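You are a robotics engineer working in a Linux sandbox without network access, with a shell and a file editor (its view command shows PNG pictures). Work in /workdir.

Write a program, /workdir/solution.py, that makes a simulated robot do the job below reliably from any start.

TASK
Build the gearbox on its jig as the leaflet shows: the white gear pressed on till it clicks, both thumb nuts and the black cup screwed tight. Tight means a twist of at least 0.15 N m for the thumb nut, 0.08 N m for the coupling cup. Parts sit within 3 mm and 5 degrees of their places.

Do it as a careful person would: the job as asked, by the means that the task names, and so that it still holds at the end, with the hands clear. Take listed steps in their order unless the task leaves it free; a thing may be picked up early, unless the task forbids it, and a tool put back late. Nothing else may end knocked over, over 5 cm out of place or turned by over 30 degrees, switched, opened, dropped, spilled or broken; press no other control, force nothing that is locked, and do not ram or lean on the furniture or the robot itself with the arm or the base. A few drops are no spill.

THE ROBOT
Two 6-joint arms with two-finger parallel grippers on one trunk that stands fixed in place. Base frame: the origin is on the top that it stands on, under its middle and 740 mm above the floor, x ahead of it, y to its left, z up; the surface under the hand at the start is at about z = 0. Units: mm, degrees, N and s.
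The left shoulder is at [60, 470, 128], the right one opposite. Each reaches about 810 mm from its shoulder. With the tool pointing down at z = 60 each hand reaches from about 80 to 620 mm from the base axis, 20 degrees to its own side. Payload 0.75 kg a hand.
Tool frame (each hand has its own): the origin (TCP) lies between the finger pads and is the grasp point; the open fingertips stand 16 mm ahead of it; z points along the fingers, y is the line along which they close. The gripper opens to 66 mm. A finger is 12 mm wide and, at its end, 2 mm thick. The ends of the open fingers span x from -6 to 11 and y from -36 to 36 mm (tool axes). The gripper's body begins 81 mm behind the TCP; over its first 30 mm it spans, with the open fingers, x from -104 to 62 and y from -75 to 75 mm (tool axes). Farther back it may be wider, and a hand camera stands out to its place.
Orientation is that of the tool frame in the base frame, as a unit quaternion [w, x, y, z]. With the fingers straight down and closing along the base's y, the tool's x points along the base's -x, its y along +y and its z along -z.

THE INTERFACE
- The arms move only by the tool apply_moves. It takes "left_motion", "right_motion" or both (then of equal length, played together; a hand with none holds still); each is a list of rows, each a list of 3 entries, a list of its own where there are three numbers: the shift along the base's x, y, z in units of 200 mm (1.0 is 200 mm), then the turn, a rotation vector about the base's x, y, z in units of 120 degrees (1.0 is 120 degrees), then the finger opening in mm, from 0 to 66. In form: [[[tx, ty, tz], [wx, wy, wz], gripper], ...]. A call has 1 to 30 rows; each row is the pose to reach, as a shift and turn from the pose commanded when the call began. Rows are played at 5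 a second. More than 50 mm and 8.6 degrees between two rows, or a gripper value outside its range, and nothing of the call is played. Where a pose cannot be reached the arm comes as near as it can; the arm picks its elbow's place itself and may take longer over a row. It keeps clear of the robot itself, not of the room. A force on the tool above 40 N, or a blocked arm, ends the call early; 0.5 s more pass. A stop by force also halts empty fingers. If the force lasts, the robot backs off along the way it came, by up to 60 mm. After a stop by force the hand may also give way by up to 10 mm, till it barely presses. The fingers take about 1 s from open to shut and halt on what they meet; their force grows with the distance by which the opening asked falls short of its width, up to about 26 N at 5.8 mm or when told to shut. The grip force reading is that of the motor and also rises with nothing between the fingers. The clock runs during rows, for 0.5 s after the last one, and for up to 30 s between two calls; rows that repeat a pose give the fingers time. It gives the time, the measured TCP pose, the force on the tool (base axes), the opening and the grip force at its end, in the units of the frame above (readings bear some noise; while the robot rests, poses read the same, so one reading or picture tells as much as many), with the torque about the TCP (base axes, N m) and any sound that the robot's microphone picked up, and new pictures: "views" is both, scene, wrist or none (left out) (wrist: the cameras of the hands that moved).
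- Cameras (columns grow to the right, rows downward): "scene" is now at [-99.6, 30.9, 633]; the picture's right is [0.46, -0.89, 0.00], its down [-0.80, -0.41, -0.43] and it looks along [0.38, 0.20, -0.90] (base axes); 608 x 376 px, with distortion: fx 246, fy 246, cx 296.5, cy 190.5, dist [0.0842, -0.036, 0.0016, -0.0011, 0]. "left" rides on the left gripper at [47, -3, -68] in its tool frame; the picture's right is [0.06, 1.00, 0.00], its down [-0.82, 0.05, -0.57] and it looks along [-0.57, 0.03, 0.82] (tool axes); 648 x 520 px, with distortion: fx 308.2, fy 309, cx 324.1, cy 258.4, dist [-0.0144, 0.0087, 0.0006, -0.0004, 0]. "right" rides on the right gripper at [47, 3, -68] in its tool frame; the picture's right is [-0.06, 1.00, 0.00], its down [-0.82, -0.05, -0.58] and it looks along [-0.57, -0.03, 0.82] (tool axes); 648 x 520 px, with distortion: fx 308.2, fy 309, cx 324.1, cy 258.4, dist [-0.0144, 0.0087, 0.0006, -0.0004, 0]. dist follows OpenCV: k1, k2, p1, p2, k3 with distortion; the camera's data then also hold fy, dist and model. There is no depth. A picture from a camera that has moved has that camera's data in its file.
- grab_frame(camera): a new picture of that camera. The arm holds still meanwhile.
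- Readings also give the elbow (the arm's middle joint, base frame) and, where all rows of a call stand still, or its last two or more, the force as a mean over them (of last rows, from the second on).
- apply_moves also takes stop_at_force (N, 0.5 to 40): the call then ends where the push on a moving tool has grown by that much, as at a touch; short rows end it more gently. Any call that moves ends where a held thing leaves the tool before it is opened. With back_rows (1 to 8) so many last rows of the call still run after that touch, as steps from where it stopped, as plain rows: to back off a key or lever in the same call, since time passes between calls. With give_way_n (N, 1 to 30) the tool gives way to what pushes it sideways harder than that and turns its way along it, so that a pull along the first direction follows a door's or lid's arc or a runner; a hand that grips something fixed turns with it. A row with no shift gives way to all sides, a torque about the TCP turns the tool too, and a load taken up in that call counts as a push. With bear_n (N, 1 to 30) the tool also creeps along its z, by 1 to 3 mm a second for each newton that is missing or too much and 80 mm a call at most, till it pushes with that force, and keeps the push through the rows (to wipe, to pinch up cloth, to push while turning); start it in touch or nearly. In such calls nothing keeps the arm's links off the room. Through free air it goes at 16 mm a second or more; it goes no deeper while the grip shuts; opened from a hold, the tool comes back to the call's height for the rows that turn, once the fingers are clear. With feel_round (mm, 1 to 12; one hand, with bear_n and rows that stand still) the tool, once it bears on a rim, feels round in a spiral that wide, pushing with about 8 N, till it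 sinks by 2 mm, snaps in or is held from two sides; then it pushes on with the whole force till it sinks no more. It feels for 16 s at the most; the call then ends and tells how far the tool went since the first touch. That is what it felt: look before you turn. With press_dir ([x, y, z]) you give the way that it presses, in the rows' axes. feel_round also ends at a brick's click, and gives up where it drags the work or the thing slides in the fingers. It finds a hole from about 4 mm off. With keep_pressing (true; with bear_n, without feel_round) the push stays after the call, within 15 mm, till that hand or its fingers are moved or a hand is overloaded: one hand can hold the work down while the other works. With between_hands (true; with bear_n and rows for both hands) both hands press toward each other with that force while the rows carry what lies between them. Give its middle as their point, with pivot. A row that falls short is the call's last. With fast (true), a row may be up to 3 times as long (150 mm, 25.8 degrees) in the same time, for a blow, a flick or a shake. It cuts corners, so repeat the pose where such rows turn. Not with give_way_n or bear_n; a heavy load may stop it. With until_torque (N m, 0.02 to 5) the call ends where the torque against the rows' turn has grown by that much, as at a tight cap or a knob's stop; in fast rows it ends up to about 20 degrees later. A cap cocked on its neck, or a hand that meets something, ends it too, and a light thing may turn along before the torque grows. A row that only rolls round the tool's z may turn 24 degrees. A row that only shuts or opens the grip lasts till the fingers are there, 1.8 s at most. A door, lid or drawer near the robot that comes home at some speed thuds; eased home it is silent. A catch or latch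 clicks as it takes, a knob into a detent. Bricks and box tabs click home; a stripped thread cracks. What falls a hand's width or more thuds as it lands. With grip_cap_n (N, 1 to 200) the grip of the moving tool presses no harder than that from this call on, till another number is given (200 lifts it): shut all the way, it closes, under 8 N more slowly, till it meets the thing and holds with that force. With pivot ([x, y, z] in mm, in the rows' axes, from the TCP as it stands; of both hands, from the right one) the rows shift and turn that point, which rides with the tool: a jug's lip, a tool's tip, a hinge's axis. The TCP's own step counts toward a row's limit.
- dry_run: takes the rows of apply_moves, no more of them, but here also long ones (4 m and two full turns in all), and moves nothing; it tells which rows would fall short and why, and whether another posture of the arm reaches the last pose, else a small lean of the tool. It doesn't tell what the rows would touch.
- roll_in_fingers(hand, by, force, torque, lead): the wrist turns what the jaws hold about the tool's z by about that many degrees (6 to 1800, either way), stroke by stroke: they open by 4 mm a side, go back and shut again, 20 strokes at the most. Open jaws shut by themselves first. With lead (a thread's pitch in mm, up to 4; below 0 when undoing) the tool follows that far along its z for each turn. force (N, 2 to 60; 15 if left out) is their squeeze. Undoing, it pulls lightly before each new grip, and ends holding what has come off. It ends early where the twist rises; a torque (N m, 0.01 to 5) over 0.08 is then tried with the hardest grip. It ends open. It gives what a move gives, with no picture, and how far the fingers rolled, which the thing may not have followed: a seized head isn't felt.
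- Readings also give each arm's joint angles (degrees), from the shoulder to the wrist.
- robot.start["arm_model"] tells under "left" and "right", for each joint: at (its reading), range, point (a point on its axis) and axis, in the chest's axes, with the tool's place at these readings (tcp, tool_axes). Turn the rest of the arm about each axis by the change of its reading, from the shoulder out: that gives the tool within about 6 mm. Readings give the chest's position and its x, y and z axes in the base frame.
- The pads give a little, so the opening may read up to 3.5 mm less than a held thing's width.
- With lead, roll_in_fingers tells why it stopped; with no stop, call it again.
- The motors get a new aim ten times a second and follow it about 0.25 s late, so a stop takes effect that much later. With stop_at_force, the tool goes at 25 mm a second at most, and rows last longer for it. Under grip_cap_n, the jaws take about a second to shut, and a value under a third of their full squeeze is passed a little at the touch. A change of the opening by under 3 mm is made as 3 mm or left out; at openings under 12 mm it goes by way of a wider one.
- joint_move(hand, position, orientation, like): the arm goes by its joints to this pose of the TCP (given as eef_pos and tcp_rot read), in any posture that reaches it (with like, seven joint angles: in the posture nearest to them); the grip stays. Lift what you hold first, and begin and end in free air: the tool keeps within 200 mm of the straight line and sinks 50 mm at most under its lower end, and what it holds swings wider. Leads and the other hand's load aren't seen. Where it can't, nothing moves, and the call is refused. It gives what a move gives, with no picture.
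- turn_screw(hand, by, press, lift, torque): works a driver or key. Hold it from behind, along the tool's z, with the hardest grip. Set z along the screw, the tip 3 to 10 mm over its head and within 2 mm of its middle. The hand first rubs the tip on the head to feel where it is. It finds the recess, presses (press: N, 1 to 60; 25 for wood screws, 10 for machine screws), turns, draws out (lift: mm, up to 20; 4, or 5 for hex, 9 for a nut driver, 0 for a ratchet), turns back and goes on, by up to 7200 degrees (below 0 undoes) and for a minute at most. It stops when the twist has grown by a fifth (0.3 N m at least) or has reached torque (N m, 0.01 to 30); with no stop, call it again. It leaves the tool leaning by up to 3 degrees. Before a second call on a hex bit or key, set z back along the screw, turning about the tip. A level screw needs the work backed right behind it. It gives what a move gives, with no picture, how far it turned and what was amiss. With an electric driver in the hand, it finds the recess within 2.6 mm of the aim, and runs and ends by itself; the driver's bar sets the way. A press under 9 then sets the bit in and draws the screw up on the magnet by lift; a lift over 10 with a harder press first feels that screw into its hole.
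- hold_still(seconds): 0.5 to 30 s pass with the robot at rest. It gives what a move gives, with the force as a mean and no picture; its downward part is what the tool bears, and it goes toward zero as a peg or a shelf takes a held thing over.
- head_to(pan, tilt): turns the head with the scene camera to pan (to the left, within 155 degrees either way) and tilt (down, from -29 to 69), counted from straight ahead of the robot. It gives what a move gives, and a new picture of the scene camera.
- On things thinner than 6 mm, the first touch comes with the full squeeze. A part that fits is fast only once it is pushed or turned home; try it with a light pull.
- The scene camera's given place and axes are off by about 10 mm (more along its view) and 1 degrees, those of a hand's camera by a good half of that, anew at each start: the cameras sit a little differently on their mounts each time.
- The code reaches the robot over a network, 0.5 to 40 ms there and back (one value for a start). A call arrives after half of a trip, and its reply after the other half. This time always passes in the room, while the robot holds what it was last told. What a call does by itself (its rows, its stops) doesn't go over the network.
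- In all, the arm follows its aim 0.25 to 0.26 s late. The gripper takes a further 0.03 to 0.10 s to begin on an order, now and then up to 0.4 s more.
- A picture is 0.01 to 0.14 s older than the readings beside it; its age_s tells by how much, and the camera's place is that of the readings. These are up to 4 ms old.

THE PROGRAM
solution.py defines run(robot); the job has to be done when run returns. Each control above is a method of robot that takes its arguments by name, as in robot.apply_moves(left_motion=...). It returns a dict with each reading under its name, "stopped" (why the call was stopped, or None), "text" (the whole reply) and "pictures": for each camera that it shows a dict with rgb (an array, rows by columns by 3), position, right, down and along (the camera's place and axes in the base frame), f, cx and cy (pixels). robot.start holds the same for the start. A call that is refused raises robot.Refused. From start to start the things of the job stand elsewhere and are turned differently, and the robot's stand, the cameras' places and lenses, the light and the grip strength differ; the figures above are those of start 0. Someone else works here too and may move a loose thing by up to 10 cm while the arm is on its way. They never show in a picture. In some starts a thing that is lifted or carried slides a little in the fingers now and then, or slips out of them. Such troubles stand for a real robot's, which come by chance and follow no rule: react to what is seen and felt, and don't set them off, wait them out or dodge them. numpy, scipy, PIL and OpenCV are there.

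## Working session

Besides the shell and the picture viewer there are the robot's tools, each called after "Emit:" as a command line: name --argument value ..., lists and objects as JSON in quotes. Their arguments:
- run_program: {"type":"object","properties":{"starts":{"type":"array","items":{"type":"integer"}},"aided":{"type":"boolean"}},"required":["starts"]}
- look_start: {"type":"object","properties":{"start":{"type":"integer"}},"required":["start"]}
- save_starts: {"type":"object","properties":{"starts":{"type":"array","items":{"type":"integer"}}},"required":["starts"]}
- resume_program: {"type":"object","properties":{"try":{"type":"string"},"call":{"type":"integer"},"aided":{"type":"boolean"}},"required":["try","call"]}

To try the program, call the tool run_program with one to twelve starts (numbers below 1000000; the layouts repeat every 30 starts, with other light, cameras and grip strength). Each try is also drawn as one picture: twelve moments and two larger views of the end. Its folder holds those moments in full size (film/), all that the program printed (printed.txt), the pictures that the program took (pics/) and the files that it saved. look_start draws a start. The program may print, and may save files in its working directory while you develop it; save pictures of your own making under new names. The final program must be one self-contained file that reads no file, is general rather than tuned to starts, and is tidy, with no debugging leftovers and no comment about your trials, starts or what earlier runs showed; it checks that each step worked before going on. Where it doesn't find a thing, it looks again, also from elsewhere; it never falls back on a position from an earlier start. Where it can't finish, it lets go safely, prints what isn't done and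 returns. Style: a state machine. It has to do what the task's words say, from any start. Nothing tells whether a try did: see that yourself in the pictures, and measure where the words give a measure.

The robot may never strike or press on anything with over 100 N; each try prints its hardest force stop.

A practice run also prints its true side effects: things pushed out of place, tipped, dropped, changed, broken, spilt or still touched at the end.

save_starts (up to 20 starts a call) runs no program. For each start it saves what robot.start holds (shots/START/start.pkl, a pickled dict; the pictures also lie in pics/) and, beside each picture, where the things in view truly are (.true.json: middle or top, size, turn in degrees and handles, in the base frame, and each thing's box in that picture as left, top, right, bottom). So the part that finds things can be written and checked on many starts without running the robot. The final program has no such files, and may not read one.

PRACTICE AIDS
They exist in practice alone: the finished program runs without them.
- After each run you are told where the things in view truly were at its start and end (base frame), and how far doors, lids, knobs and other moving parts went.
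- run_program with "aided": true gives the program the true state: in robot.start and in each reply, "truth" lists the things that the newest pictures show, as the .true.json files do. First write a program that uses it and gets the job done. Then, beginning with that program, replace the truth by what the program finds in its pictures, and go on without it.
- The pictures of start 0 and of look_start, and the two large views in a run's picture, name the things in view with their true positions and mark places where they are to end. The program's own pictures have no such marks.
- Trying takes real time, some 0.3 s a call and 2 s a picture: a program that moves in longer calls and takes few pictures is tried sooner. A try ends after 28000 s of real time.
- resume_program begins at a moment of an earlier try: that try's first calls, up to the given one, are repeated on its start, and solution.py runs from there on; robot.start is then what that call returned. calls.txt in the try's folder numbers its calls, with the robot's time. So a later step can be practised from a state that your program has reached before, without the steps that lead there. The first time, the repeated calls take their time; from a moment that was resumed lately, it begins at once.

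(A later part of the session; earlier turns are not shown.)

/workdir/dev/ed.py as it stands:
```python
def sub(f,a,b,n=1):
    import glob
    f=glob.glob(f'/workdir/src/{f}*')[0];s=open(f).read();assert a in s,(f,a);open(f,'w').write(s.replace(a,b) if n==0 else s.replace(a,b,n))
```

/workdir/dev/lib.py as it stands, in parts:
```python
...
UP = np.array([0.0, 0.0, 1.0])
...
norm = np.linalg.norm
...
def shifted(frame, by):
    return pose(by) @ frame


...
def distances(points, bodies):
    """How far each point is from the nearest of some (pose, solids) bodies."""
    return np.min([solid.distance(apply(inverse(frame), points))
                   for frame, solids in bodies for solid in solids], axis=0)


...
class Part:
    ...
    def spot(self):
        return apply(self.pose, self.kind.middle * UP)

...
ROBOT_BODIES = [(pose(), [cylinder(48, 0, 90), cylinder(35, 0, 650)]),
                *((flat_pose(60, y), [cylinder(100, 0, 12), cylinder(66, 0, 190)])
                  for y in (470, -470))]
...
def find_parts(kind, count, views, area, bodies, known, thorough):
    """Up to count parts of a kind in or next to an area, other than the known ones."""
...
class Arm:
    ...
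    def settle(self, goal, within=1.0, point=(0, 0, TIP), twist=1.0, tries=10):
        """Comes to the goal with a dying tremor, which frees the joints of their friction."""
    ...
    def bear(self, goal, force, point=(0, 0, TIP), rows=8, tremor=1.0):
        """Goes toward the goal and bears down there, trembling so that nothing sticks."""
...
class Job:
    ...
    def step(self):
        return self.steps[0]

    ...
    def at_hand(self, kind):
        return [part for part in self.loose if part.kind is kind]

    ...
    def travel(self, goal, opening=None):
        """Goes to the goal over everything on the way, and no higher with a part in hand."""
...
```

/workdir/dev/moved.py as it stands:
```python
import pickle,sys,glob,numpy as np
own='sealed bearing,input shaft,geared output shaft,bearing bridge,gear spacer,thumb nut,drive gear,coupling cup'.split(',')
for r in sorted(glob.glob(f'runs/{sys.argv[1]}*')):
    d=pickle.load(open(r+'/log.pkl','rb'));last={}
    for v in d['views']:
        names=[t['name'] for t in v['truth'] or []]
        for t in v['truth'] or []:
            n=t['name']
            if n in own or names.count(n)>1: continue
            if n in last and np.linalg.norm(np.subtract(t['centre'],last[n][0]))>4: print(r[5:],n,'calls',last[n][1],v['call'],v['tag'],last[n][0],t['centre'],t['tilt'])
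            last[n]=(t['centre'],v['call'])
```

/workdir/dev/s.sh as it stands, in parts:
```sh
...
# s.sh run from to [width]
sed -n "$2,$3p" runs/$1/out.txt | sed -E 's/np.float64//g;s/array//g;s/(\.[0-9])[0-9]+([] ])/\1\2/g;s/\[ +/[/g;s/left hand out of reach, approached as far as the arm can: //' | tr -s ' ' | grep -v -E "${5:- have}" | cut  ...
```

Emit:
run_program --starts '[128,0,3,9,12,16,20,22]' --aided true

```text
start 128: the program ran to its end; ended at 1002 s after 528 calls; force stops 0; side effects: none; picture: runs/043_start128/film.png
truly, at the start (base frame, mm): sealed bearing middle [461.0, 497.0, 4.0], turned -35.0 degrees; sealed bearing middle [295.0, 376.0, 4.0], turned -166.0 degrees; sealed bearing middle [395.0, 81.0, 4.0], turned -27.0 degrees; sealed bearing middle [382.0, 527.0, 4.0], turned -28.0 degrees; input shaft middle [410.0, 445.0, 43.0], turned -90.0 degrees; geared output shaft middle [475.0, 517.0, 29.0], turned 173.0 degrees; bearing bridge middle [461.0, 160.0, 6.0], turned 85.0 degrees; gear spacer middle [257.0, 143.0, 4.0], turned -50.0 degrees; thumb nut middle [209.0, 113.0, 7.0], turned -164.0 degrees; thumb nut middle [288.0, -105.0, 7.0], turned -83.0 degrees; drive gear middle [291.0, 15.0, 5.0], turned -176.0 degrees; coupling cup middle [174.0, 214.0, 14.0], turned 12.0 degrees; yellow-ringed slick tyre middle [425.0, -306.0, 24.0], turned -90.0 degrees; car leaflet middle [626.0, -470.0, 133.0], turned -90.0 degrees; engine cowl middle [335.0, -310.0, 18.0], turned -90.0 degrees; red-ringed slick tyre middle [425.0, -230.0, 24.0], turned -90.0 degrees
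truly, at the end (base frame, mm): sealed bearing middle [461.0, 497.0, 4.0], turned -35.0 degrees; sealed bearing middle [306.0, 388.0, 4.0], turned -150.0 degrees; sealed bearing middle [335.0, 242.0, 20.0], turned -20.0 degrees; input shaft middle [335.0, 242.0, 51.0], turned 179.0 degrees; geared output shaft middle [335.0, 205.0, 42.0], turned 116.0 degrees; bearing bridge middle [334.0, 221.0, 52.0], turned -90.0 degrees; gear spacer middle [257.0, 143.0, 4.0], turned -50.0 degrees; thumb nut middle [335.0, 282.0, 60.0], turned 167.0 degrees; thumb nut middle [335.0, 160.0, 60.0], turned -84.0 degrees; drive gear middle [291.0, 15.0, 5.0], turned -176.0 degrees; coupling cup middle [174.0, 214.0, 14.0], turned 12.0 degrees; engine cowl middle [335.0, -310.0, 18.0], turned -90.0 degrees; yellow-ringed slick tyre middle [425.0, -306.0, 24.0], turned -90.0 degrees; shim tin middle [125.0, 677.0, 9.0], turned -82.0 degrees; spares box right back ear middle [241.0, 757.0, 2.0], turned to 0.0 degrees (shut 90.0, open 0.0); spares box right lid wing middle [332.0, 767.0, 2.0], turned to 0.0 degrees (shut 90.0, open 0.0)
truly, parts that move: spares box right lid wing turns from 90 (shut) to 0 (open) degrees: 0 at the start, 0 to 0 on the way, 0 at the end; spares box right back ear turns from 90 (shut) to 0 (open) degrees: 0 at the start, 0 to 0 on the way, 0 at the end; spares box right side turns from 90 (shut) to 0 (open) degrees: 0 at the start, 0 to 0 on the way, 0 at the end
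Not done: upper output bearing, upper input bearing, spacer, white gear, black cup

start 0: the program ran to its end; ended at 934 s after 317 calls; force stops 0; side effects: none; picture: runs/043_start0/film.png
truly, at the start (base frame, mm): sealed bearing middle [465.0, 271.0, 4.0], turned 163.0 degrees; sealed bearing middle [279.0, 496.0, 4.0], turned -120.0 degrees; sealed bearing middle [282.0, 46.0, 4.0], turned -81.0 degrees; sealed bearing middle [384.0, 72.0, 4.0], turned -101.0 degrees; input shaft middle [410.0, 445.0, 43.0], turned -90.0 degrees; geared output shaft middle [194.0, 297.0, 29.0], turned -163.0 degrees; bearing bridge middle [172.0, -83.0, 6.0], turned -98.0 degrees; gear spacer middle [248.0, 147.0, 4.0], turned 73.0 degrees; thumb nut middle [200.0, 369.0, 7.0], turned 26.0 degrees; thumb nut middle [337.0, 355.0, 7.0], turned 131.0 degrees; drive gear middle [217.0, 80.0, 5.0], turned -170.0 degrees; coupling cup middle [239.0, -55.0, 14.0], turned -79.0 degrees; yellow-ringed slick tyre middle [425.0, -306.0, 24.0], turned -90.0 degrees; car leaflet middle [626.0, -470.0, 133.0], turned -90.0 degrees; engine cowl middle [335.0, -310.0, 18.0], turned -90.0 degrees; red-ringed slick tyre middle [425.0, -230.0, 24.0], turned -90.0 degrees
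truly, at the end (base frame, mm): sealed bearing middle [465.0, 270.0, 4.0], turned 163.0 degrees; sealed bearing middle [279.0, 496.0, 4.0], turned -120.0 degrees; sealed bearing middle [282.0, 46.0, 4.0], turned -81.0 degrees; sealed bearing middle [384.0, 72.0, 4.0], turned -101.0 degrees; input shaft middle [468.0, 320.0, 11.0], turned 13.0 degrees; geared output shaft middle [500.0, 370.0, 26.0], turned 3.0 degrees; bearing bridge middle [461.0, 411.0, 6.0], turned 83.0 degrees; gear spacer middle [511.0, 421.0, 4.0], turned -87.0 degrees; thumb nut middle [200.0, 369.0, 7.0], turned 26.0 degrees; thumb nut middle [337.0, 355.0, 7.0], turned 131.0 degrees; drive gear middle [217.0, 80.0, 5.0], turned -170.0 degrees; coupling cup middle [437.0, 309.0, 10.0], turned 140.0 degrees; engine cowl middle [335.0, -310.0, 18.0], turned -90.0 degrees; yellow-ringed slick tyre middle [425.0, -306.0, 24.0], turned -90.0 degrees; shim tin middle [125.0, 677.0, 9.0], turned -82.0 degrees; car leaflet middle [626.0, -470.0, 133.0], turned -90.0 degrees
truly, parts that move: spares box right lid wing turns from 90 (shut) to 0 (open) degrees: 0 at the start, 0 to 0 on the way, 0 at the end; spares box right back ear turns from 90 (shut) to 0 (open) degrees: 0 at the start, 0 to 0 on the way, 0 at the end; spares box right side turns from 90 (shut) to 0 (open) degrees: 0 at the start, 0 to 0 on the way, 0 at the end
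bridge: test drop
black cup: test drop
input shaft: test drop
input shaft: no hand gets at the part
input shaft: no hand gets at the part
output shaft: test drop
spacer: the part isn't where it was
spacer: test drop
Not done: spacer, white gear, first thumb nut

start 3: the program ran to its end; ended at 964 s after 374 calls; force stops 0; side effects: none; picture: runs/043_start3/film.png
truly, at the start (base frame, mm): sealed bearing middle [414.0, 330.0, 4.0], turned -3.0 degrees; sealed bearing middle [198.0, 168.0, 4.0], turned 65.0 degrees; sealed bearing middle [455.0, 158.0, 4.0], turned -102.0 degrees; sealed bearing middle [235.0, 417.0, 4.0], turned -131.0 degrees; input shaft middle [410.0, 495.0, 43.0], turned -90.0 degrees; geared output shaft middle [325.0, 428.0, 29.0], turned 163.0 degrees; bearing bridge middle [361.0, 37.0, 6.0], turned -179.0 degrees; gear spacer middle [173.0, 300.0, 4.0], turned -122.0 degrees; thumb nut middle [445.0, 258.0, 7.0], turned -16.0 degrees; thumb nut middle [184.0, 85.0, 7.0], turned 152.0 degrees; drive gear middle [234.0, 312.0, 5.0], turned -71.0 degrees; coupling cup middle [520.0, -46.0, 14.0], turned 12.0 degrees; car leaflet middle [626.0, -420.0, 133.0], turned -90.0 degrees; yellow-ringed slick tyre middle [425.0, -256.0, 24.0], turned -90.0 degrees; engine cowl middle [335.0, -260.0, 18.0], turned -90.0 degrees; gearbox leaflet middle [589.0, 301.0, 133.0], turned -92.0 degrees
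truly, at the end (base frame, mm): sealed bearing middle [221.0, 231.0, 4.0], turned -36.0 degrees; sealed bearing middle [335.0, 255.0, 20.0], turned 62.0 degrees; sealed bearing middle [329.0, 124.0, 4.0], turned 16.0 degrees; sealed bearing middle [222.0, 153.0, 4.0], turned 166.0 degrees; input shaft middle [410.0, 495.0, 43.0], turned -90.0 degrees; geared output shaft middle [325.0, 428.0, 29.0], turned 163.0 degrees; bearing bridge middle [361.0, 37.0, 6.0], turned -179.0 degrees; gear spacer middle [173.0, 300.0, 4.0], turned -122.0 degrees; thumb nut middle [445.0, 258.0, 7.0], turned -16.0 degrees; thumb nut middle [184.0, 85.0, 7.0], turned 152.0 degrees; drive gear middle [234.0, 312.0, 5.0], turned -71.0 degrees; coupling cup middle [520.0, -46.0, 14.0], turned 12.0 degrees; engine cowl middle [335.0, -260.0, 18.0], turned -90.0 degrees; yellow-ringed slick tyre middle [425.0, -256.0, 24.0], turned -90.0 degrees; car leaflet middle [626.0, -420.0, 133.0], turned -90.0 degrees; shim tin middle [125.0, 727.0, 9.0], turned -82.0 degrees
truly, parts that move: spares box right lid wing turns from 90 (shut) to 0 (open) degrees: 0 at the start, 0 to 0 on the way, 0 at the end; spares box right back ear turns from 90 (shut) to 0 (open) degrees: 0 at the start, 0 to 0 on the way, 0 at the end
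lower output bearing: the part doesn't go down
lower output bearing: the part doesn't go down
lower output bearing: the part doesn't go down
lower output bearing: the part doesn't go down
lower output bearing: the part doesn't go down
lower output bearing: the part doesn't go down
lower output bearing: the part doesn't go down
lower output bearing: the part doesn't go down
lower output bearing: the part doesn't go down
lower output bearing: the part doesn't go down
lower output bearing: the part doesn't go down
lower output bearing: the part doesn't go down
lower output bearing: the part doesn't go down
Not done: lower output bearing, bridge, input shaft, output shaft, black cup, spacer, first thumb nut, white gear

start 9: the program ran to its end; ended at 932 s after 333 calls; force stops 0; side effects: none; picture: runs/043_start9/film.png
truly, at the start (base frame, mm): sealed bearing middle [256.0, 160.0, 4.0], turned -155.0 degrees; sealed bearing middle [232.0, 225.0, 4.0], turned -109.0 degrees; sealed bearing middle [309.0, 382.0, 4.0], turned 167.0 degrees; sealed bearing middle [411.0, 67.0, 4.0], turned 46.0 degrees; input shaft middle [410.0, 395.0, 43.0], turned -90.0 degrees; geared output shaft middle [449.0, 239.0, 29.0], turned 82.0 degrees; bearing bridge middle [184.0, -175.0, 6.0], turned -88.0 degrees; gear spacer middle [181.0, 204.0, 4.0], turned -166.0 degrees; thumb nut middle [326.0, -123.0, 7.0], turned 154.0 degrees; thumb nut middle [162.0, 128.0, 7.0], turned -135.0 degrees; drive gear middle [431.0, -89.0, 5.0], turned 74.0 degrees; coupling cup middle [297.0, -193.0, 14.0], turned 73.0 degrees; left side pod middle [321.0, -275.0, 12.0], turned -90.0 degrees; red-ringed slick tyre middle [425.0, -280.0, 24.0], turned -90.0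 degrees; gearbox leaflet middle [619.0, 170.0, 133.0], turned -90.0 degrees; front aerofoil middle [239.0, -315.0, 8.0], turned -90.0 degrees
truly, at the end (base frame, mm): sealed bearing middle [256.0, 160.0, 4.0], turned -155.0 degrees; sealed bearing middle [232.0, 225.0, 4.0], turned -109.0 degrees; sealed bearing middle [309.0, 382.0, 4.0], turned 167.0 degrees; sealed bearing middle [411.0, 67.0, 4.0], turned 46.0 degrees; input shaft middle [465.0, 174.0, 8.0], turned -124.0 degrees; geared output shaft middle [496.0, 334.0, 26.0], turned 18.0 degrees; bearing bridge middle [184.0, -175.0, 6.0], turned -88.0 degrees; gear spacer middle [513.0, 194.0, 4.0], turned -49.0 degrees; thumb nut middle [326.0, -123.0, 7.0], turned 154.0 degrees; thumb nut middle [162.0, 128.0, 7.0], turned -135.0 degrees; drive gear middle [465.0, 256.0, 5.0], turned -105.0 degrees; coupling cup middle [434.0, 147.0, 10.0], turned -82.0 degrees; engine cowl middle [336.0, -360.0, 18.0], turned -90.0 degrees; yellow-ringed slick tyre middle [425.0, -356.0, 24.0], turned -90.0 degrees; spares box right back ear middle [241.0, 707.0, 2.0], turned to 0.0 degrees (shut 90.0, open 0.0); spares box right lid wing middle [332.0, 717.0, 2.0], turned to 0.0 degrees (shut 90.0, open 0.0)
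truly, parts that move: spares box right lid wing turns from 90 (shut) to 0 (open) degrees: 0 at the start, 0 to 0 on the way, 0 at the end; spares box right back ear turns from 90 (shut) to 0 (open) degrees: 0 at the start, 0 to 0 on the way, 0 at the end; spares box right side turns from 90 (shut) to 0 (open) degrees: 0 at the start, 0 to 0 on the way, 0 at the end; spares box lid turns from 90 (shut) to 0 (open) degrees: 0 at the start, 0 to 0 on the way, 0 at the end
spacer: test drop
black cup: the part isn't where it was
black cup: test drop
output shaft: test drop
input shaft: test drop
input shaft: no hand gets at the part
white gear: test drop
Not done: white gear, bridge, first thumb nut

start 12: the program ran to its end; ended at 948 s after 342 calls; force stops 0; side effects: none; picture: runs/043_start12/film.png
truly, at the start (base frame, mm): sealed bearing middle [445.0, 234.0, 4.0], turned -159.0 degrees; sealed bearing middle [352.0, 516.0, 4.0], turned 41.0 degrees; sealed bearing middle [429.0, 122.0, 4.0], turned -115.0 degrees; sealed bearing middle [158.0, 182.0, 4.0], turned -110.0 degrees; input shaft middle [410.0, 445.0, 43.0], turned -90.0 degrees; geared output shaft middle [303.0, 389.0, 29.0], turned -134.0 degrees; bearing bridge middle [392.0, 17.0, 6.0], turned 147.0 degrees; gear spacer middle [495.0, 284.0, 4.0], turned -131.0 degrees; thumb nut middle [132.0, 47.0, 7.0], turned -1.0 degrees; thumb nut middle [223.0, 49.0, 7.0], turned 133.0 degrees; drive gear middle [238.0, -103.0, 5.0], turned 178.0 degrees; coupling cup middle [289.0, 42.0, 14.0], turned -128.0 degrees; yellow-ringed slick tyre middle [425.0, -306.0, 24.0], turned -90.0 degrees; car leaflet middle [626.0, -470.0, 133.0], turned -90.0 degrees; engine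 cowl middle [335.0, -310.0, 18.0], turned -90.0 degrees; red-ringed slick tyre middle [425.0, -230.0, 24.0], turned -90.0 degrees
truly, at the end (base frame, mm): 
truly, parts that move: spares box right lid wing turns from 90 (shut) to 0 (open) degrees: 0 at the start, 0 to 0 on the way, 0 at the end; spares box right back ear turns from 90 (shut) to 0 (open) degrees: 0 at the start, 0 to 0 on the way, 0 at the end; spares box right side turns from 90 (shut) to 0 (open) degrees: 0 at the start, 0 to 0 on the way, 0 at the end
black cup: test drop
output shaft: test drop
input shaft: test drop
spacer: test drop
white gear: test drop
bridge: test drop
first thumb nut: test drop
Not done: first thumb nut

start 16: the program ran to its end; ended at 926 s after 357 calls; force stops 0; side effects: none; picture: runs/043_start16/film.png
truly, at the start (base frame, mm): sealed bearing middle [480.0, 441.0, 4.0], turned 57.0 degrees; sealed bearing middle [48.0, 302.0, 4.0], turned 72.0 degrees; sealed bearing middle [422.0, 313.0, 4.0], turned 59.0 degrees; sealed bearing middle [178.0, 197.0, 4.0], turned -10.0 degrees; input shaft middle [410.0, 445.0, 43.0], turned -90.0 degrees; geared output shaft middle [257.0, 277.0, 29.0], turned -86.0 degrees; bearing bridge middle [432.0, -107.0, 6.0], turned 87.0 degrees; gear spacer middle [163.0, -17.0, 4.0], turned -74.0 degrees; thumb nut middle [431.0, 42.0, 7.0], turned -148.0 degrees; thumb nut middle [235.0, 178.0, 7.0], turned 6.0 degrees; drive gear middle [220.0, 43.0, 5.0], turned -85.0 degrees; coupling cup middle [499.0, -88.0, 14.0], turned 106.0 degrees; yellow-ringed slick tyre middle [425.0, -306.0, 24.0], turned -90.0 degrees; car leaflet middle [626.0, -470.0, 133.0], turned -90.0 degrees; engine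 cowl middle [335.0, -310.0, 18.0], turned -90.0 degrees; red-ringed slick tyre middle [425.0, -230.0, 24.0], turned -90.0 degrees
truly, at the end (base frame, mm): sealed bearing middle [185.0, 130.0, 4.0], turned -108.0 degrees; sealed bearing middle [290.0, 71.0, 4.0], turned 99.0 degrees; sealed bearing middle [183.0, 233.0, 4.0], turned 96.0 degrees; sealed bearing middle [335.0, 204.0, 20.0], turned -9.0 degrees; input shaft middle [410.0, 445.0, 43.0], turned -90.0 degrees; geared output shaft middle [257.0, 277.0, 29.0], turned -86.0 degrees; bearing bridge middle [432.0, -107.0, 6.0], turned 87.0 degrees; gear spacer middle [163.0, -17.0, 4.0], turned -74.0 degrees; thumb nut middle [431.0, 42.0, 7.0], turned -148.0 degrees; thumb nut middle [235.0, 178.0, 7.0], turned 6.0 degrees; drive gear middle [220.0, 43.0, 5.0], turned -85.0 degrees; coupling cup middle [499.0, -88.0, 14.0], turned 106.0 degrees; engine cowl middle [335.0, -310.0, 18.0], turned -90.0 degrees; yellow-ringed slick tyre middle [425.0, -306.0, 24.0], turned -90.0 degrees; shim tin middle [125.0, 677.0, 9.0], turned -82.0 degrees; car leaflet middle [626.0, -470.0, 133.0], turned -90.0 degrees
truly, parts that move: spares box right lid wing turns from 90 (shut) to 0 (open) degrees: 0 at the start, 0 to 0 on the way, 0 at the end; spares box right back ear turns from 90 (shut) to 0 (open) degrees: 0 at the start, 0 to 0 on the way, 0 at the end; spares box right side turns from 90 (shut) to 0 (open) degrees: 0 at the start, 0 to 0 on the way, 0 at the end
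lower output bearing: the part doesn't go down
lower output bearing: the part doesn't go down
lower output bearing: the part doesn't go down
lower output bearing: the part doesn't go down
lower output bearing: the part doesn't go down
lower output bearing: the part doesn't go down
lower output bearing: the part doesn't go down
lower output bearing: the part doesn't go down
lower output bearing: the part doesn't go down
lower output bearing: the part doesn't go down
lower output bearing: the part doesn't go down
lower output bearing: the part doesn't go down
Not done: lower output bearing, spacer, input shaft, output shaft, black cup, bridge, white gear, first thumb nut

start 20: the program ran to its end; ended at 916 s after 312 calls; force stops 0; side effects: none; picture: runs/043_start20/film.png
truly, at the start (base frame, mm): sealed bearing middle [447.0, 202.0, 4.0], turned -121.0 degrees; sealed bearing middle [256.0, 151.0, 4.0], turned 159.0 degrees; sealed bearing middle [281.0, 522.0, 4.0], turned 32.0 degrees; sealed bearing middle [440.0, 275.0, 4.0], turned -163.0 degrees; input shaft middle [410.0, 395.0, 43.0], turned -90.0 degrees; geared output shaft middle [441.0, 480.0, 29.0], turned 177.0 degrees; bearing bridge middle [115.0, 84.0, 6.0], turned -120.0 degrees; gear spacer middle [398.0, 103.0, 4.0], turned -112.0 degrees; thumb nut middle [213.0, 96.0, 7.0], turned -108.0 degrees; thumb nut middle [283.0, -190.0, 7.0], turned -171.0 degrees; drive gear middle [219.0, 313.0, 5.0], turned 50.0 degrees; coupling cup middle [235.0, 51.0, 14.0], turned 74.0 degrees; left side pod middle [321.0, -275.0, 12.0], turned -90.0 degrees; red-ringed slick tyre middle [425.0, -280.0, 24.0], turned -90.0 degrees; gearbox leaflet middle [594.0, 261.0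, 133.0], turned -87.0 degrees; front aerofoil middle [239.0, -315.0, 8.0], turned -90.0 degrees
truly, at the end (base frame, mm): sealed bearing middle [425.0, 198.0, 4.0], turned -138.0 degrees; sealed bearing middle [268.0, 228.0, 4.0], turned 149.0 degrees; sealed bearing middle [281.0, 522.0, 4.0], turned 32.0 degrees; sealed bearing middle [429.0, 272.0, 4.0], turned -172.0 degrees; input shaft middle [444.0, 422.0, 8.0], turned 170.0 degrees; geared output shaft middle [473.0, 348.0, 26.0], turned -51.0 degrees; bearing bridge middle [459.0, 228.0, 6.0], turned -93.0 degrees; gear spacer middle [490.0, 288.0, 7.0], turned -92.0 degrees; thumb nut middle [213.0, 96.0, 7.0], turned -108.0 degrees; thumb nut middle [283.0, -190.0, 7.0], turned -171.0 degrees; drive gear middle [219.0, 313.0, 5.0], turned 50.0 degrees; coupling cup middle [459.0, 312.0, 13.0], turned 24.0 degrees; engine cowl middle [336.0, -360.0, 18.0], turned -90.0 degrees; yellow-ringed slick tyre middle [425.0, -356.0, 24.0], turned -90.0 degrees; front aerofoil middle [239.0, -315.0, 8.0], turned -90.0 degrees; spares box right back ear middle [241.0, 707.0, 2.0], turned to 0.0 degrees (shut 90.0, open 0.0)
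truly, parts that move: spares box right lid wing turns from 90 (shut) to 0 (open) degrees: 0 at the start, 0 to 0 on the way, 0 at the end; spares box right back ear turns from 90 (shut) to 0 (open) degrees: 0 at the start, 0 to 0 on the way, 0 at the end; spares box right side turns from 90 (shut) to 0 (open) degrees: 0 at the start, 0 to 0 on the way, 0 at the end; spares box lid turns from 90 (shut) to 0 (open) degrees: 0 at the start, 0 to 0 on the way, 0 at the end
bridge: test drop
output shaft: test drop
input shaft: test drop
black cup: test drop
spacer: test drop
spacer: no hand gets at the part
Not done: spacer, first thumb nut, white gear

start 22: the program ran to its end; ended at 1065 s after 390 calls; force stops 0; side effects: none; picture: runs/043_start22/film.png
truly, at the start (base frame, mm): sealed bearing middle [199.0, 162.0, 4.0], turned -158.0 degrees; sealed bearing middle [449.0, 286.0, 4.0], turned 98.0 degrees; sealed bearing middle [290.0, 366.0, 4.0], turned 54.0 degrees; sealed bearing middle [430.0, 169.0, 4.0], turned -124.0 degrees; input shaft middle [410.0, 445.0, 43.0], turned -90.0 degrees; geared output shaft middle [427.0, 79.0, 29.0], turned 33.0 degrees; bearing bridge middle [452.0, -43.0, 6.0], turned -13.0 degrees; gear spacer middle [92.0, 191.0, 4.0], turned -23.0 degrees; thumb nut middle [168.0, 264.0, 7.0], turned 31.0 degrees; thumb nut middle [91.0, -43.0, 7.0], turned 155.0 degrees; drive gear middle [321.0, -29.0, 5.0], turned 4.0 degrees; coupling cup middle [347.0, 80.0, 14.0], turned -69.0 degrees; gearbox leaflet middle [611.0, 252.0, 133.0], turned -92.0 degrees; left side pod middle [321.0, -225.0, 12.0], turned -90.0 degrees; red-ringed slick tyre middle [425.0, -230.0, 24.0], turned -90.0 degrees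; front aerofoil middle [239.0, -265.0, 8.0], turned -90.0 degrees
truly, at the end (base frame, mm): sealed bearing middle [199.0, 162.0, 4.0], turned -158.0 degrees; sealed bearing middle [409.0, 289.0, 4.0], turned 106.0 degrees; sealed bearing middle [290.0, 366.0, 4.0], turned 54.0 degrees; sealed bearing middle [430.0, 169.0, 4.0], turned -124.0 degrees; input shaft middle [494.0, 312.0, 8.0], turned -2.0 degrees; geared output shaft middle [479.0, 249.0, 26.0], turned 138.0 degrees; bearing bridge middle [445.0, 318.0, 6.0], turned 82.0 degrees; gear spacer middle [502.0, 439.0, 8.0], turned 178.0 degrees; thumb nut middle [168.0, 264.0, 7.0], turned 31.0 degrees; thumb nut middle [91.0, -43.0, 7.0], turned 155.0 degrees; drive gear middle [321.0, -29.0, 5.0], turned 4.0 degrees; coupling cup middle [479.0, 325.0, 10.0], turned 2.0 degrees; engine cowl middle [336.0, -310.0, 18.0], turned -90.0 degrees; yellow-ringed slick tyre middle [425.0, -306.0, 24.0], turned -90.0 degrees; shim tin middle [125.0, 677.0, 9.0], turned -82.0 degrees; car leaflet middle [626.0, -470.0, 133.0], turned -90.0 degrees
truly, parts that move: spares box right lid wing turns from 90 (shut) to 0 (open) degrees: 0 at the start, 0 to 0 on the way, 0 at the end; spares box right back ear turns from 90 (shut) to 0 (open) degrees: 0 at the start, 0 to 0 on the way, 0 at the end; spares box right side turns from 90 (shut) to 0 (open) degrees: 0 at the start, 0 to 0 on the way, 0 at the end
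bridge: stopped in row 1 (left hand): the held thing left the tool; the commanded pose is now the measured one
bridge: test drop
spacer: test drop
black cup: test drop
output shaft: test drop
input shaft: test drop
Not done: input shaft, white gear, first thumb nut
```

```bash
cd /workdir; for s in 3 16; do grep -A9 DOUBT runs/043_start$s/out.txt | grep -E "##|bearing" | cut -c1-150; done; for s in 0 9 12 20 22; do echo == $s; grep -E "COST| on \[| off \[|no hand" runs/043_start$s/out.txt | sed -E 's/ +/ /g; s/tilt ([0-9]+) \[[0-9., -]*\]/T\1/; s/\[[0-9]+\] //' | cut -c1-130 | awk '/^ ?(on|off)/{printf " %s",$0;next}{printf "\n%s",$0}'; echo; done; python dev/moved.py 043 | cut -c1-200 | tail -12
```

```text
[83] ## search lower output bearing 211.8
[92]  have bearing [405. 331.   4.] 0 1.0 | err [ 0.5  1.  -0.1] tilt 0 [0.0, 8.0] 
[92]  have bearing [226. 417.   4.] 0 1.0 | err [ 0.2  0.1 -0.2] tilt 0 [0.0, 8.0] 
[92]  have bearing [446. 157.   4.] 0 1.0 | err [ 1.3 -0.3 -0.2] tilt 0 [0.0, 8.0] 
[83] ## search lower output bearing 211.9
[92]  have bearing [ 50. 300.   4.] 0 1.0 | err [-1.1 -0.  -0.2] tilt 0 [0.0, 8.0] 
[92]  have bearing [484. 432.   4.] 0 1.0 | err [-1.2  1.2 -0.2] tilt 0 [0.0, 8.0] 
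[92]  have bearing [424. 303.   4.] 0 1.0 | err [-0.6 -0.8 -0.4] tilt 0 [0.0, 8.0] 
== 0

COST inf bridge [493. 378. 4.] 0 0.92 | err [-1. 0.9 -1.9] T0 [-0. -0. 1.] on [ 2.43 -0.81 6.67] [-2.3 1.2 9.4] off [-20.58 33.14 6.4 ] [ 7.4 -4.1 7.3]
COST 7.65 bridge [474. 409. 4.] 0 0.92 | err [-0.3 1.1 -2.1] T0 [-0. 0. 1.]
COST 90.97 cup [468. 287. 17.] 126 0.78 | err [-0.4 0.7 0.8] T124 [ 0.29 0.75 -0.59] on [-0.7 -0.18 1.28] [-0.7 -0.5 2.1] off [-39.01 -33.24 -5.56] [ 9.4 -5.8 -3.9]
COST 53.76 cup [438. 307. 9.] 90 0.98 | err [-0.4 0. -0.6] T90 [ 0.65 0.76 -0. ]
COST inf input shaft [615. 193. 8.] 96 0.65 | err [ 133.7 -127.6 -3.9] T86 [-0.02 0.99 -0.1 ]
SETBACK no hand gets at the part
COST inf input shaft [581. 43. 8.] 96 0.56 | err [ 99.1 -277.7 -3.8] T86 [-0.34 0.93 -0.1 ]
SETBACK no hand gets at the part
COST 14.67 input shaft [484. 323. 15.] 73 0.64 | err [2.1 1.9 2.7] T86 [-0.14 0.94 0.3 ]
COST 3.27 output shaft [503. 361. 26.] 33 0.81 | err [0.3 0.6 0.3] T33 [-0.51 -0.19 0.84] on [-1.15 -0.49 1.44] [ 1. -0.9 0.9] off [-49.63 -0.97 -1.12] [10.3 -2.6 -0.6]
COST 2.77 output shaft [502. 369. 26.] 33 0.84 | err [-0.2 0.9 0.3] T33 [-0.54 0.05 0.84]
== 9

COST 7.84 spacer [497. 200. 4.] 0 1.0 | err [-0.3 -1.4 -0. ] T0 [0. 0. 1.] on [-1.7 -1.73 3.61] [-5. 3. 1.6] off [-41.51 -34.42 -5.55] [ 12.1 -11.6 -3.1]
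COST 6.06 spacer [496. 199. 4.] 0 1.0 | err [-0.2 -0. -0. ] T0 [ 0. -0. 1.]
COST 75.24 cup [461. 110. 9.] 90 0.93 | err [ 0.1 0.1 -0.6] T90 [ 0.99 0.13 -0. ] on [-1.31 0.52 1.79] [-6.8 6.4 2.7] off [-35.48 30.88 1.73] [ 1.8 -0.3 2.6]
COST 47.78 cup [425. 142. 9.] 90 0.95 | err [ 0.1 -0.2 -0.7] T90 [ 0.99 0.12 -0. ]
COST 3.19 output shaft [491. 326. 26.] 33 0.85 | err [ 0.8 -0.4 0.2] T33 [0. 0.54 0.84] on [-1.58 0.62 1.92] [-7.8 2.9 0.3] off [-47.91 17.39 -4.63] [12.4 -2.9 -2.7]
COST 3.23 output shaft [489. 325. 26.] 33 0.82 | err [ 1. -0.6 0. ] T33 [-0.05 0.54 0.84]
COST inf input shaft [530. 337. 8.] 96 0.63 | err [ 87.6 184.4 0.2] T97 [-0.03 -0.99 -0.1 ]
SETBACK no hand gets at the part
COST inf input shaft [442. 151. 8.] 96 0.69 | err [ 0. -1.7 0.1] T97 [ 0.78 -0.62 -0.1 ] on [-1.25 0.41 1.29] [-4. 3.2 0.7] off [ 8.47 49.79 -6.23] [ 8.3 -5.4 -4.6]
COST 92.35 input shaft [455. 167. 8.] 96 0.58 | err [0.2 0.8 0.1] T97 [ 0.85 -0.52 -0.1 ]
COST 5.2 white gear [488. 273. 4.] 0 1.0 | err [ 0.7 0. -0.7] T0 [-0. -0. 1.] on [-1.43 1.25 2.3 ] [ 0.2 -0.1 6.3] off [-33.49 -27.3 2.33] [10.8 -3.5 4.6]
== 12

COST 63.44 cup [498. 269. 9.] 90 0.87 | err [ 0.8 0.9 -0.7] T90 [-0.01 1. 0. ] on [0.6 0.53 3.94] [ 5.5 -2.2 7.7] off [-25.51 -41.93 -0.92] [-1.4 0.8 0.2]
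COST 51.51 cup [495. 250. 9.] 90 0.8 | err [ 0.1 1.6 -0.7] T90 [-0.01 1. 0. ]
COST 3.18 output shaft [497. 168. 26.] 33 0.84 | err [0.4 0.4 0.1] T33 [-0.35 -0.42 0.84] on [-0.58 -0.37 1.57] [-8.7 5.7 -2.4] off [-48.11 16.69 -5.78] [10.9 -8.8 -1.6]
COST 3.12 output shaft [497. 165. 26.] 33 0.8 | err [ 0.3 0.2 -0.1] T33 [-0.25 -0.48 0.84]
COST 41.44 input shaft [467. 381. 8.] 96 0.59 | err [-0. 1.6 0.2] T97 [-0.5 0.86 -0.1 ] on [ 0.55 -1.81 2.91] [-0.4 0.1 3.9] off [21.05 44.06 -1.96] [-5.7 0. 0.2]
COST 38.1 input shaft [469. 386. 8.] 96 0.56 | err [1.1 1.7 0.3] T97 [-0.54 0.84 -0.1 ]
COST inf spacer [511. 292. 8.] 90 0.73 | err [ 0.3 -0. -0.2] T90 [0.65 0.76 0. ] on [0.25 0.47 3.72] [ 3.8 -0.5 5.9] off [-50.98 1.4 -6.28] [11.3 -5.6 -3.3]
COST 5.21 spacer [495. 288. 4.] 0 1.0 | err [-15.4 -3.9 -4.3] T90 old [-0. -0. 1.]
COST 5.33 white gear [494. 395. 4.] 0 0.96 | err [263.5 502.1 -0.7] T0 old [-0. 0. 1.] on [ 1.69 -0.19 3.84] [-5.7 -0.3 5.7] off [-34.07 27.43 4.09] [ 8.8 -1.3 4.8]
COST 2.62 white gear [460. 421. 4.] 0 0.88 | err [229.7 528.9 -0.7] T0 old [ 0. -0. 1.]
COST 18.15 bridge [492. 340. 4.] 0 0.74 | err [105.2 330.1 -2.1] T0 old [0. 0. 1.] on [ 4.11 0.19 12.12] [-13.7 7.5 27.9] off [-27.36 -25.43 7.2 ] [13.2 0.8 21.6]
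COST 3.33 bridge [466. 313. 4.] 0 0.79 | err [ 79.7 303.1 -1.6] T0 old [-0. -0. 1.]
== 20

COST inf bridge [479. 250. 8.] 9 0.91 | err [-0.1 0.9 -2.3] T13 [0.16 0.01 0.99] on [-2.32 1.42 0.7 ] [-7.9 4.4 0. ] off [-26.46 -41.09 -1.18] [-2. 1.5 2. ]
COST inf bridge [480. 250. 4.] 0 0.9 | err [ 0. 0.4 -2.2] T0 [-0. 0. 1.] on [ 0.83 -1.54 6.26] [-7.3 4.3 4.9] off [-22.67 -42.35 2.49] [-1. 1.3 1.3]
COST 6.37 bridge [462. 230. 4.] 0 0.94 | err [-0.4 0.4 -2.1] T0 [0. 0. 1.]
COST 3.4 output shaft [473. 324. 26.] 33 0.82 | err [0.7 0.7 0.1] T33 [-0.5 -0.22 0.84] on [1.41 0.01 2.97] [ 2.2 -1.3 2.1] off [-26.81 43.56 -4.19] [12.3 -2.6 -1.6]
COST 3.17 output shaft [471. 330. 26.] 33 0.82 | err [0.2 1.1 0.3] T33 [-0.54 -0.04 0.84]
COST 34.02 input shaft [450. 417. 8.] 96 0.71 | err [-0.3 1.6 0. ] T97 [-0.1 0.99 -0.1 ] on [-2.09 -1.62 0.89] [-1.1 -0.3 1.8] off [ 23.04 -41.32 -0.54] [-2.3 1.5 0.7]
COST 23.76 input shaft [446. 421. 8.] 96 0.57 | err [-1.6 1.5 0.2] T97 [ 0.01 0.99 -0.1 ]
COST inf cup [337. 189. 8.] 62 0.69 | err [-126. -120.2 -4.8] T103 [-0.81 -0.34 0.47] on [-0.17 0.35 2.03] [-4.1 4.3 0.5] off [-50.31 -0.34 -2.01] [ 2.7 -4.3 -3.5]
COST 98.77 cup [471. 355. 9.] 90 0.6 | err [ 8.1 45.8 -3.5] T103 [0.95 0.31 0. ]
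COST 25.84 spacer [493. 286. 7.] 27 0.83 | err [-0.1 0.5 0. ] T29 [-0.45 -0.07 0.89]
SETBACK no hand gets at the part
== 22

COST 24.04 bridge [487. 314. 4.] 0 0.93 | err [-1. 0.6 -1.6] T0 [ 0. -0. 1.] on [ 0.7 -0.97 6.54] [ 3.7 -0.7 14.4] off [-42.28 -0.35 6.47] [12.5 -3.3 7.9]
COST 6.52 bridge [450. 314. 5.] 1 0.93 | err [-0.4 0.1 -0.5] T0 [ 0.01 -0.01 1. ]
COST 34.99 spacer [512. 431. 4.] 0 0.99 | err [-0.6 0.9 0.1] T180 [0. 0. 1.] on [0.97 2.24 3.14] [-4.1 1. 5.1] off [-38.85 33.23 -3.49] [ 9.7 0.1 -1.3]
COST 51.95 spacer [502. 436. 8.] 90 0.85 | err [-0.3 -0.4 -0.2] T90 [-0.61 0.79 0. ]
COST inf cup [504. 324. 9.] 90 0.94 | err [-0.9 0.3 -0.7] T90 [0.03 1. 0. ] on [ 0.3 -3.04 3.77] [ 3.3 -1.7 4.8] off [-49.96 -17.34 -3.68] [-2.2 1.9 -3.6]
COST 45.31 cup [490. 321. 9.] 90 1.0 | err [-0.5 -0.3 -0.7] T90 [-0.06 1. -0. ]
COST 3.12 output shaft [491. 266. 26.] 33 0.8 | err [0.4 0.7 0.4] T33 [-0.35 0.42 0.84] on [-0.6 0.49 1.22] [-1.4 0.4 2.7] off [-45.76 -17.09 -5.62] [ 9.6 -5.6 -2.7]
COST 2.94 output shaft [480. 252. 26.] 33 0.85 | err [ 0.2 -0.6 0.4] T33 [-0.54 0.1 0.84]
COST inf input shaft [510. 310. 8.] 96 0.69 | err [1. 2.3 0.2] T97 [ 0.04 0.99 -0.1 ] on [-1.66 -1.35 2.16] [-0.6 -0.2 3.2] off [-53.14 -0.67 -4.9 ] [ 9.2 -3.9 -3.3]
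COST inf input shaft [505. 309. 8.] 96 0.74 | err [0.4 0.7 0.2] T97 [-0.03 0.99 -0.1 ] on [-3.07 -1.67 1.48] [-1.8 1.2 1.4] off [-52.75 -0.07 -3. ] [ 3. -0.4 -3.7]
```

```bash
cd /workdir; ls runs/043_start12/film; python - <<'E'
import cv2, numpy as np,glob
f=sorted(glob.glob('runs/043_start12/film/*'))
ims=[cv2.imread(x) for x in f[6:]]
ims=[cv2.resize(i,(520,int(520*i.shape[0]/i.shape[1])),interpolation=cv2.INTER_AREA) for i in ims]
cv2.imwrite('v/a.png',np.vstack([np.hstack(ims[:3]),np.hstack(ims[3:])]))
E
grep -E "drag|DROP|!!" runs/043_start12/out.txt | tail -12 | cut -c1-170; grep -c . runs/043_start128/out.txt; grep -E "SETBACK|!!" runs/043_start128/out.txt | head -5
```

```text
00_0s.png
01_27s.png
02_77s.png
03_108s.png
04_136s.png
05_196s.png
06_278s.png
07_356s.png
08_457s.png
09_603s.png
10_836s.png
11_948s.png
[175] ## drag input shaft 467.5
[175]  drag left [-14. 431. -92. -30.  -7. -13.   0.] [477.86 362.5   19.65] [25.  43.3  0. ] input shaft [467. 381.   8.] 96 0.59 | err [-0.   1.6  0.2] tilt 97 [-7.0, 2
[202] DROP spacer [-6. 86. 57.]
[215] ## drag spacer 618.2
[215]  drag left [-22. 485. -97.  -0.  -0. -15.   0.] [511.01 291.51  15.28] [-50.   0.   0.] spacer [511. 292.   8.] 90 0.73 | err [ 0.3 -0.  -0.2] tilt 90 [-1.0, 18.0] 
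[247] DROP white gear [  1. 131.  79.]
[260] ## drag white gear 732.7
[260]  drag left [ -10.  441. -103.  -40.  -10.  -11.    0.] [494.16 394.52   8.68] [-38.3   32.14   0.  ] white gear [494. 395.   4.] 0 0.96 | err [263.5 502.1  -0.7] ti
[288] DROP bridge [-28. 129.  15.]
[301] ## drag bridge 841.4
[301]  drag left [ -17.  451. -104.   40.   10.  -11.    0.] [491.92 339.76   7.82] [-38.3  -32.14   0.  ] bridge [492. 340.   4.] 0 0.74 | err [105.2 330.1  -2.1] tilt 0
[333] DROP first thumb nut [  5. 127.  76.]
184
```

View /workdir/v/a.png

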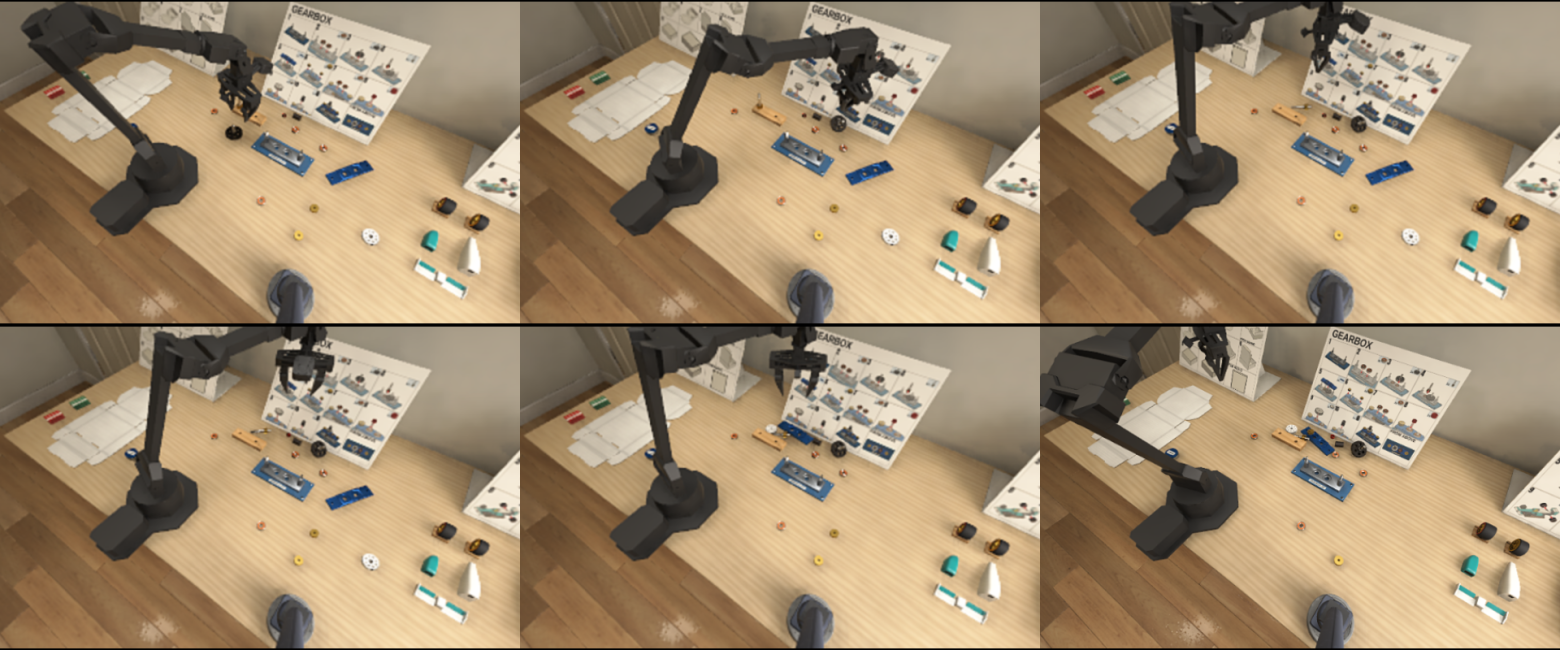

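```bash
cd /workdir; export OMP_NUM_THREADS=1; python - <<'E'
import sys;sys.path.insert(0,'dev')
from ed import sub
sub('37','''def find_parts(kind, count, views, area, bodies, known, thorough):
    """Up to count parts of a kind in or next to an area, other than the known ones."""
    def new(spot, others):
        return all(norm(spot - other.spot) > 12 for other in others)
''','''def find_parts(kind, count, views, area, bodies, walls, known, thorough):
    """Up to count parts of a kind in or next to an area, outside the walls and not yet known."""
    def new(spot, others):
        return (distances(spot[None], ROBOT_BODIES + walls)[0] > -6
                and all(norm(spot - other.spot) > 12 for other in others))
''')
sub('60','''        for kind, needed in Counter(step.kind for step in self.steps).items():
            missing = needed - len(self.at_hand(kind))
            if missing:
                known, thorough = self.loose + self.fitted, self.surveyed and kind is self.step.kind
                self.loose += find_parts(kind, missing, views, area, hiding, known, thorough)
''','''        walls = self.leaflets[:1] if self.surveyed else []
        for kind in dict.fromkeys(step.kind for step in self.steps):
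            if self.missing(kind):
                known, thorough = self.loose + self.fitted, self.surveyed and kind is self.step.kind
                self.loose += find_parts(kind, self.missing(kind), views, area,
                                         hiding, walls, known, thorough)
''')
sub('60','''    def take_stock(self, views, area):
''','''    def missing(self, kind):
        """How many parts of a kind are still needed and not found."""
        return max(0, sum(step.kind is kind for step in self.steps) - len(self.at_hand(kind)))

    def take_stock(self, views, area):
''')
sub('60','''        seated, found = Part(self.step.kind, self.seat), self.at_hand(self.step.kind)
        at_seat = [part for part in found if norm(part.spot - seated.spot) < 7]
        if 0 < self.visits["doubts"] < 3 and (at_seat or not found):
''','''        seated = Part(kind, self.seat)
        at_seat = [part for part in self.at_hand(kind) if norm(part.spot - seated.spot) < 7]
        if 0 < self.visits["doubts"] < 3 and (at_seat or self.missing(kind)):
''')
sub('60','''        turned = (0, 20, -20)[(self.visits[self.search] - 1) % 3]
''','''        kind, turned = self.step.kind, (0, 20, -20)[(self.visits[self.search] - 1) % 3]
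''')
sub('60','''        if not self.at_hand(self.step.kind) or self.visits''','''        if not self.at_hand(kind) or self.visits''')
sub('60','''        arm.bear(tool, 3, tips, rows=5)
''','''        arm.bear(tool, 1, tips, rows=5)
''')
sub('60','''        arm.bear(shifted(tool, pull), 3, tips, rows=14)
''','''        arm.bear(shifted(arm.tool, pull), 5, tips, rows=14)
''')
sub('60','''        arm.settle(shifted(tool, 6 * UP), 1.2, tips, 5, tries=4)
''','''        arm.settle(shifted(tool, 9 * UP), 1.2, tips, 5, tries=4)
''')
sub('60','''        self.travel(shifted(tool, 15 * UP), gap)
''','''        self.travel(shifted(tool, 18 * UP), gap)
''')
E
ls runs/042_start123/pics | grep png | sed -n '44,66p' | tr '\n' ' '; python - <<'E'
import cv2, numpy as np,glob
ims=[]
for r in sorted(glob.glob('runs/042_*')):
    f=sorted(glob.glob(r+'/film/*'))
    a,b=cv2.imread(f[0]),cv2.imread(f[-1]);i=cv2.addWeighted(a,.35,b,.65,0);h,w=i.shape[:2];i=i[:int(.8*h),int(.2*w):]
    i=cv2.resize(i,(440,int(440*i.shape[0]/i.shape[1])),interpolation=cv2.INTER_AREA);cv2.putText(i,r[-3:],(5,260),0,.7,(0,0,255),2);ims.append(i)
cv2.imwrite('v/a.png',np.vstack([np.hstack(ims[k:k+4]) for k in(0,4,8)]))
E
```

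```text
155_left.png 159_left.png 161_left.png 164_left.png 178_left.png 183_left.png 186_left.png 188_left.png 190_left.png 194_left.png 202_left.png 206_left.png 214_left.png 217_left.png 219_left.png 223_left.png 225_left.png 227_left.png 236_left.png 239_left.png 259_left.png 261_left.png 263_left.png 
```

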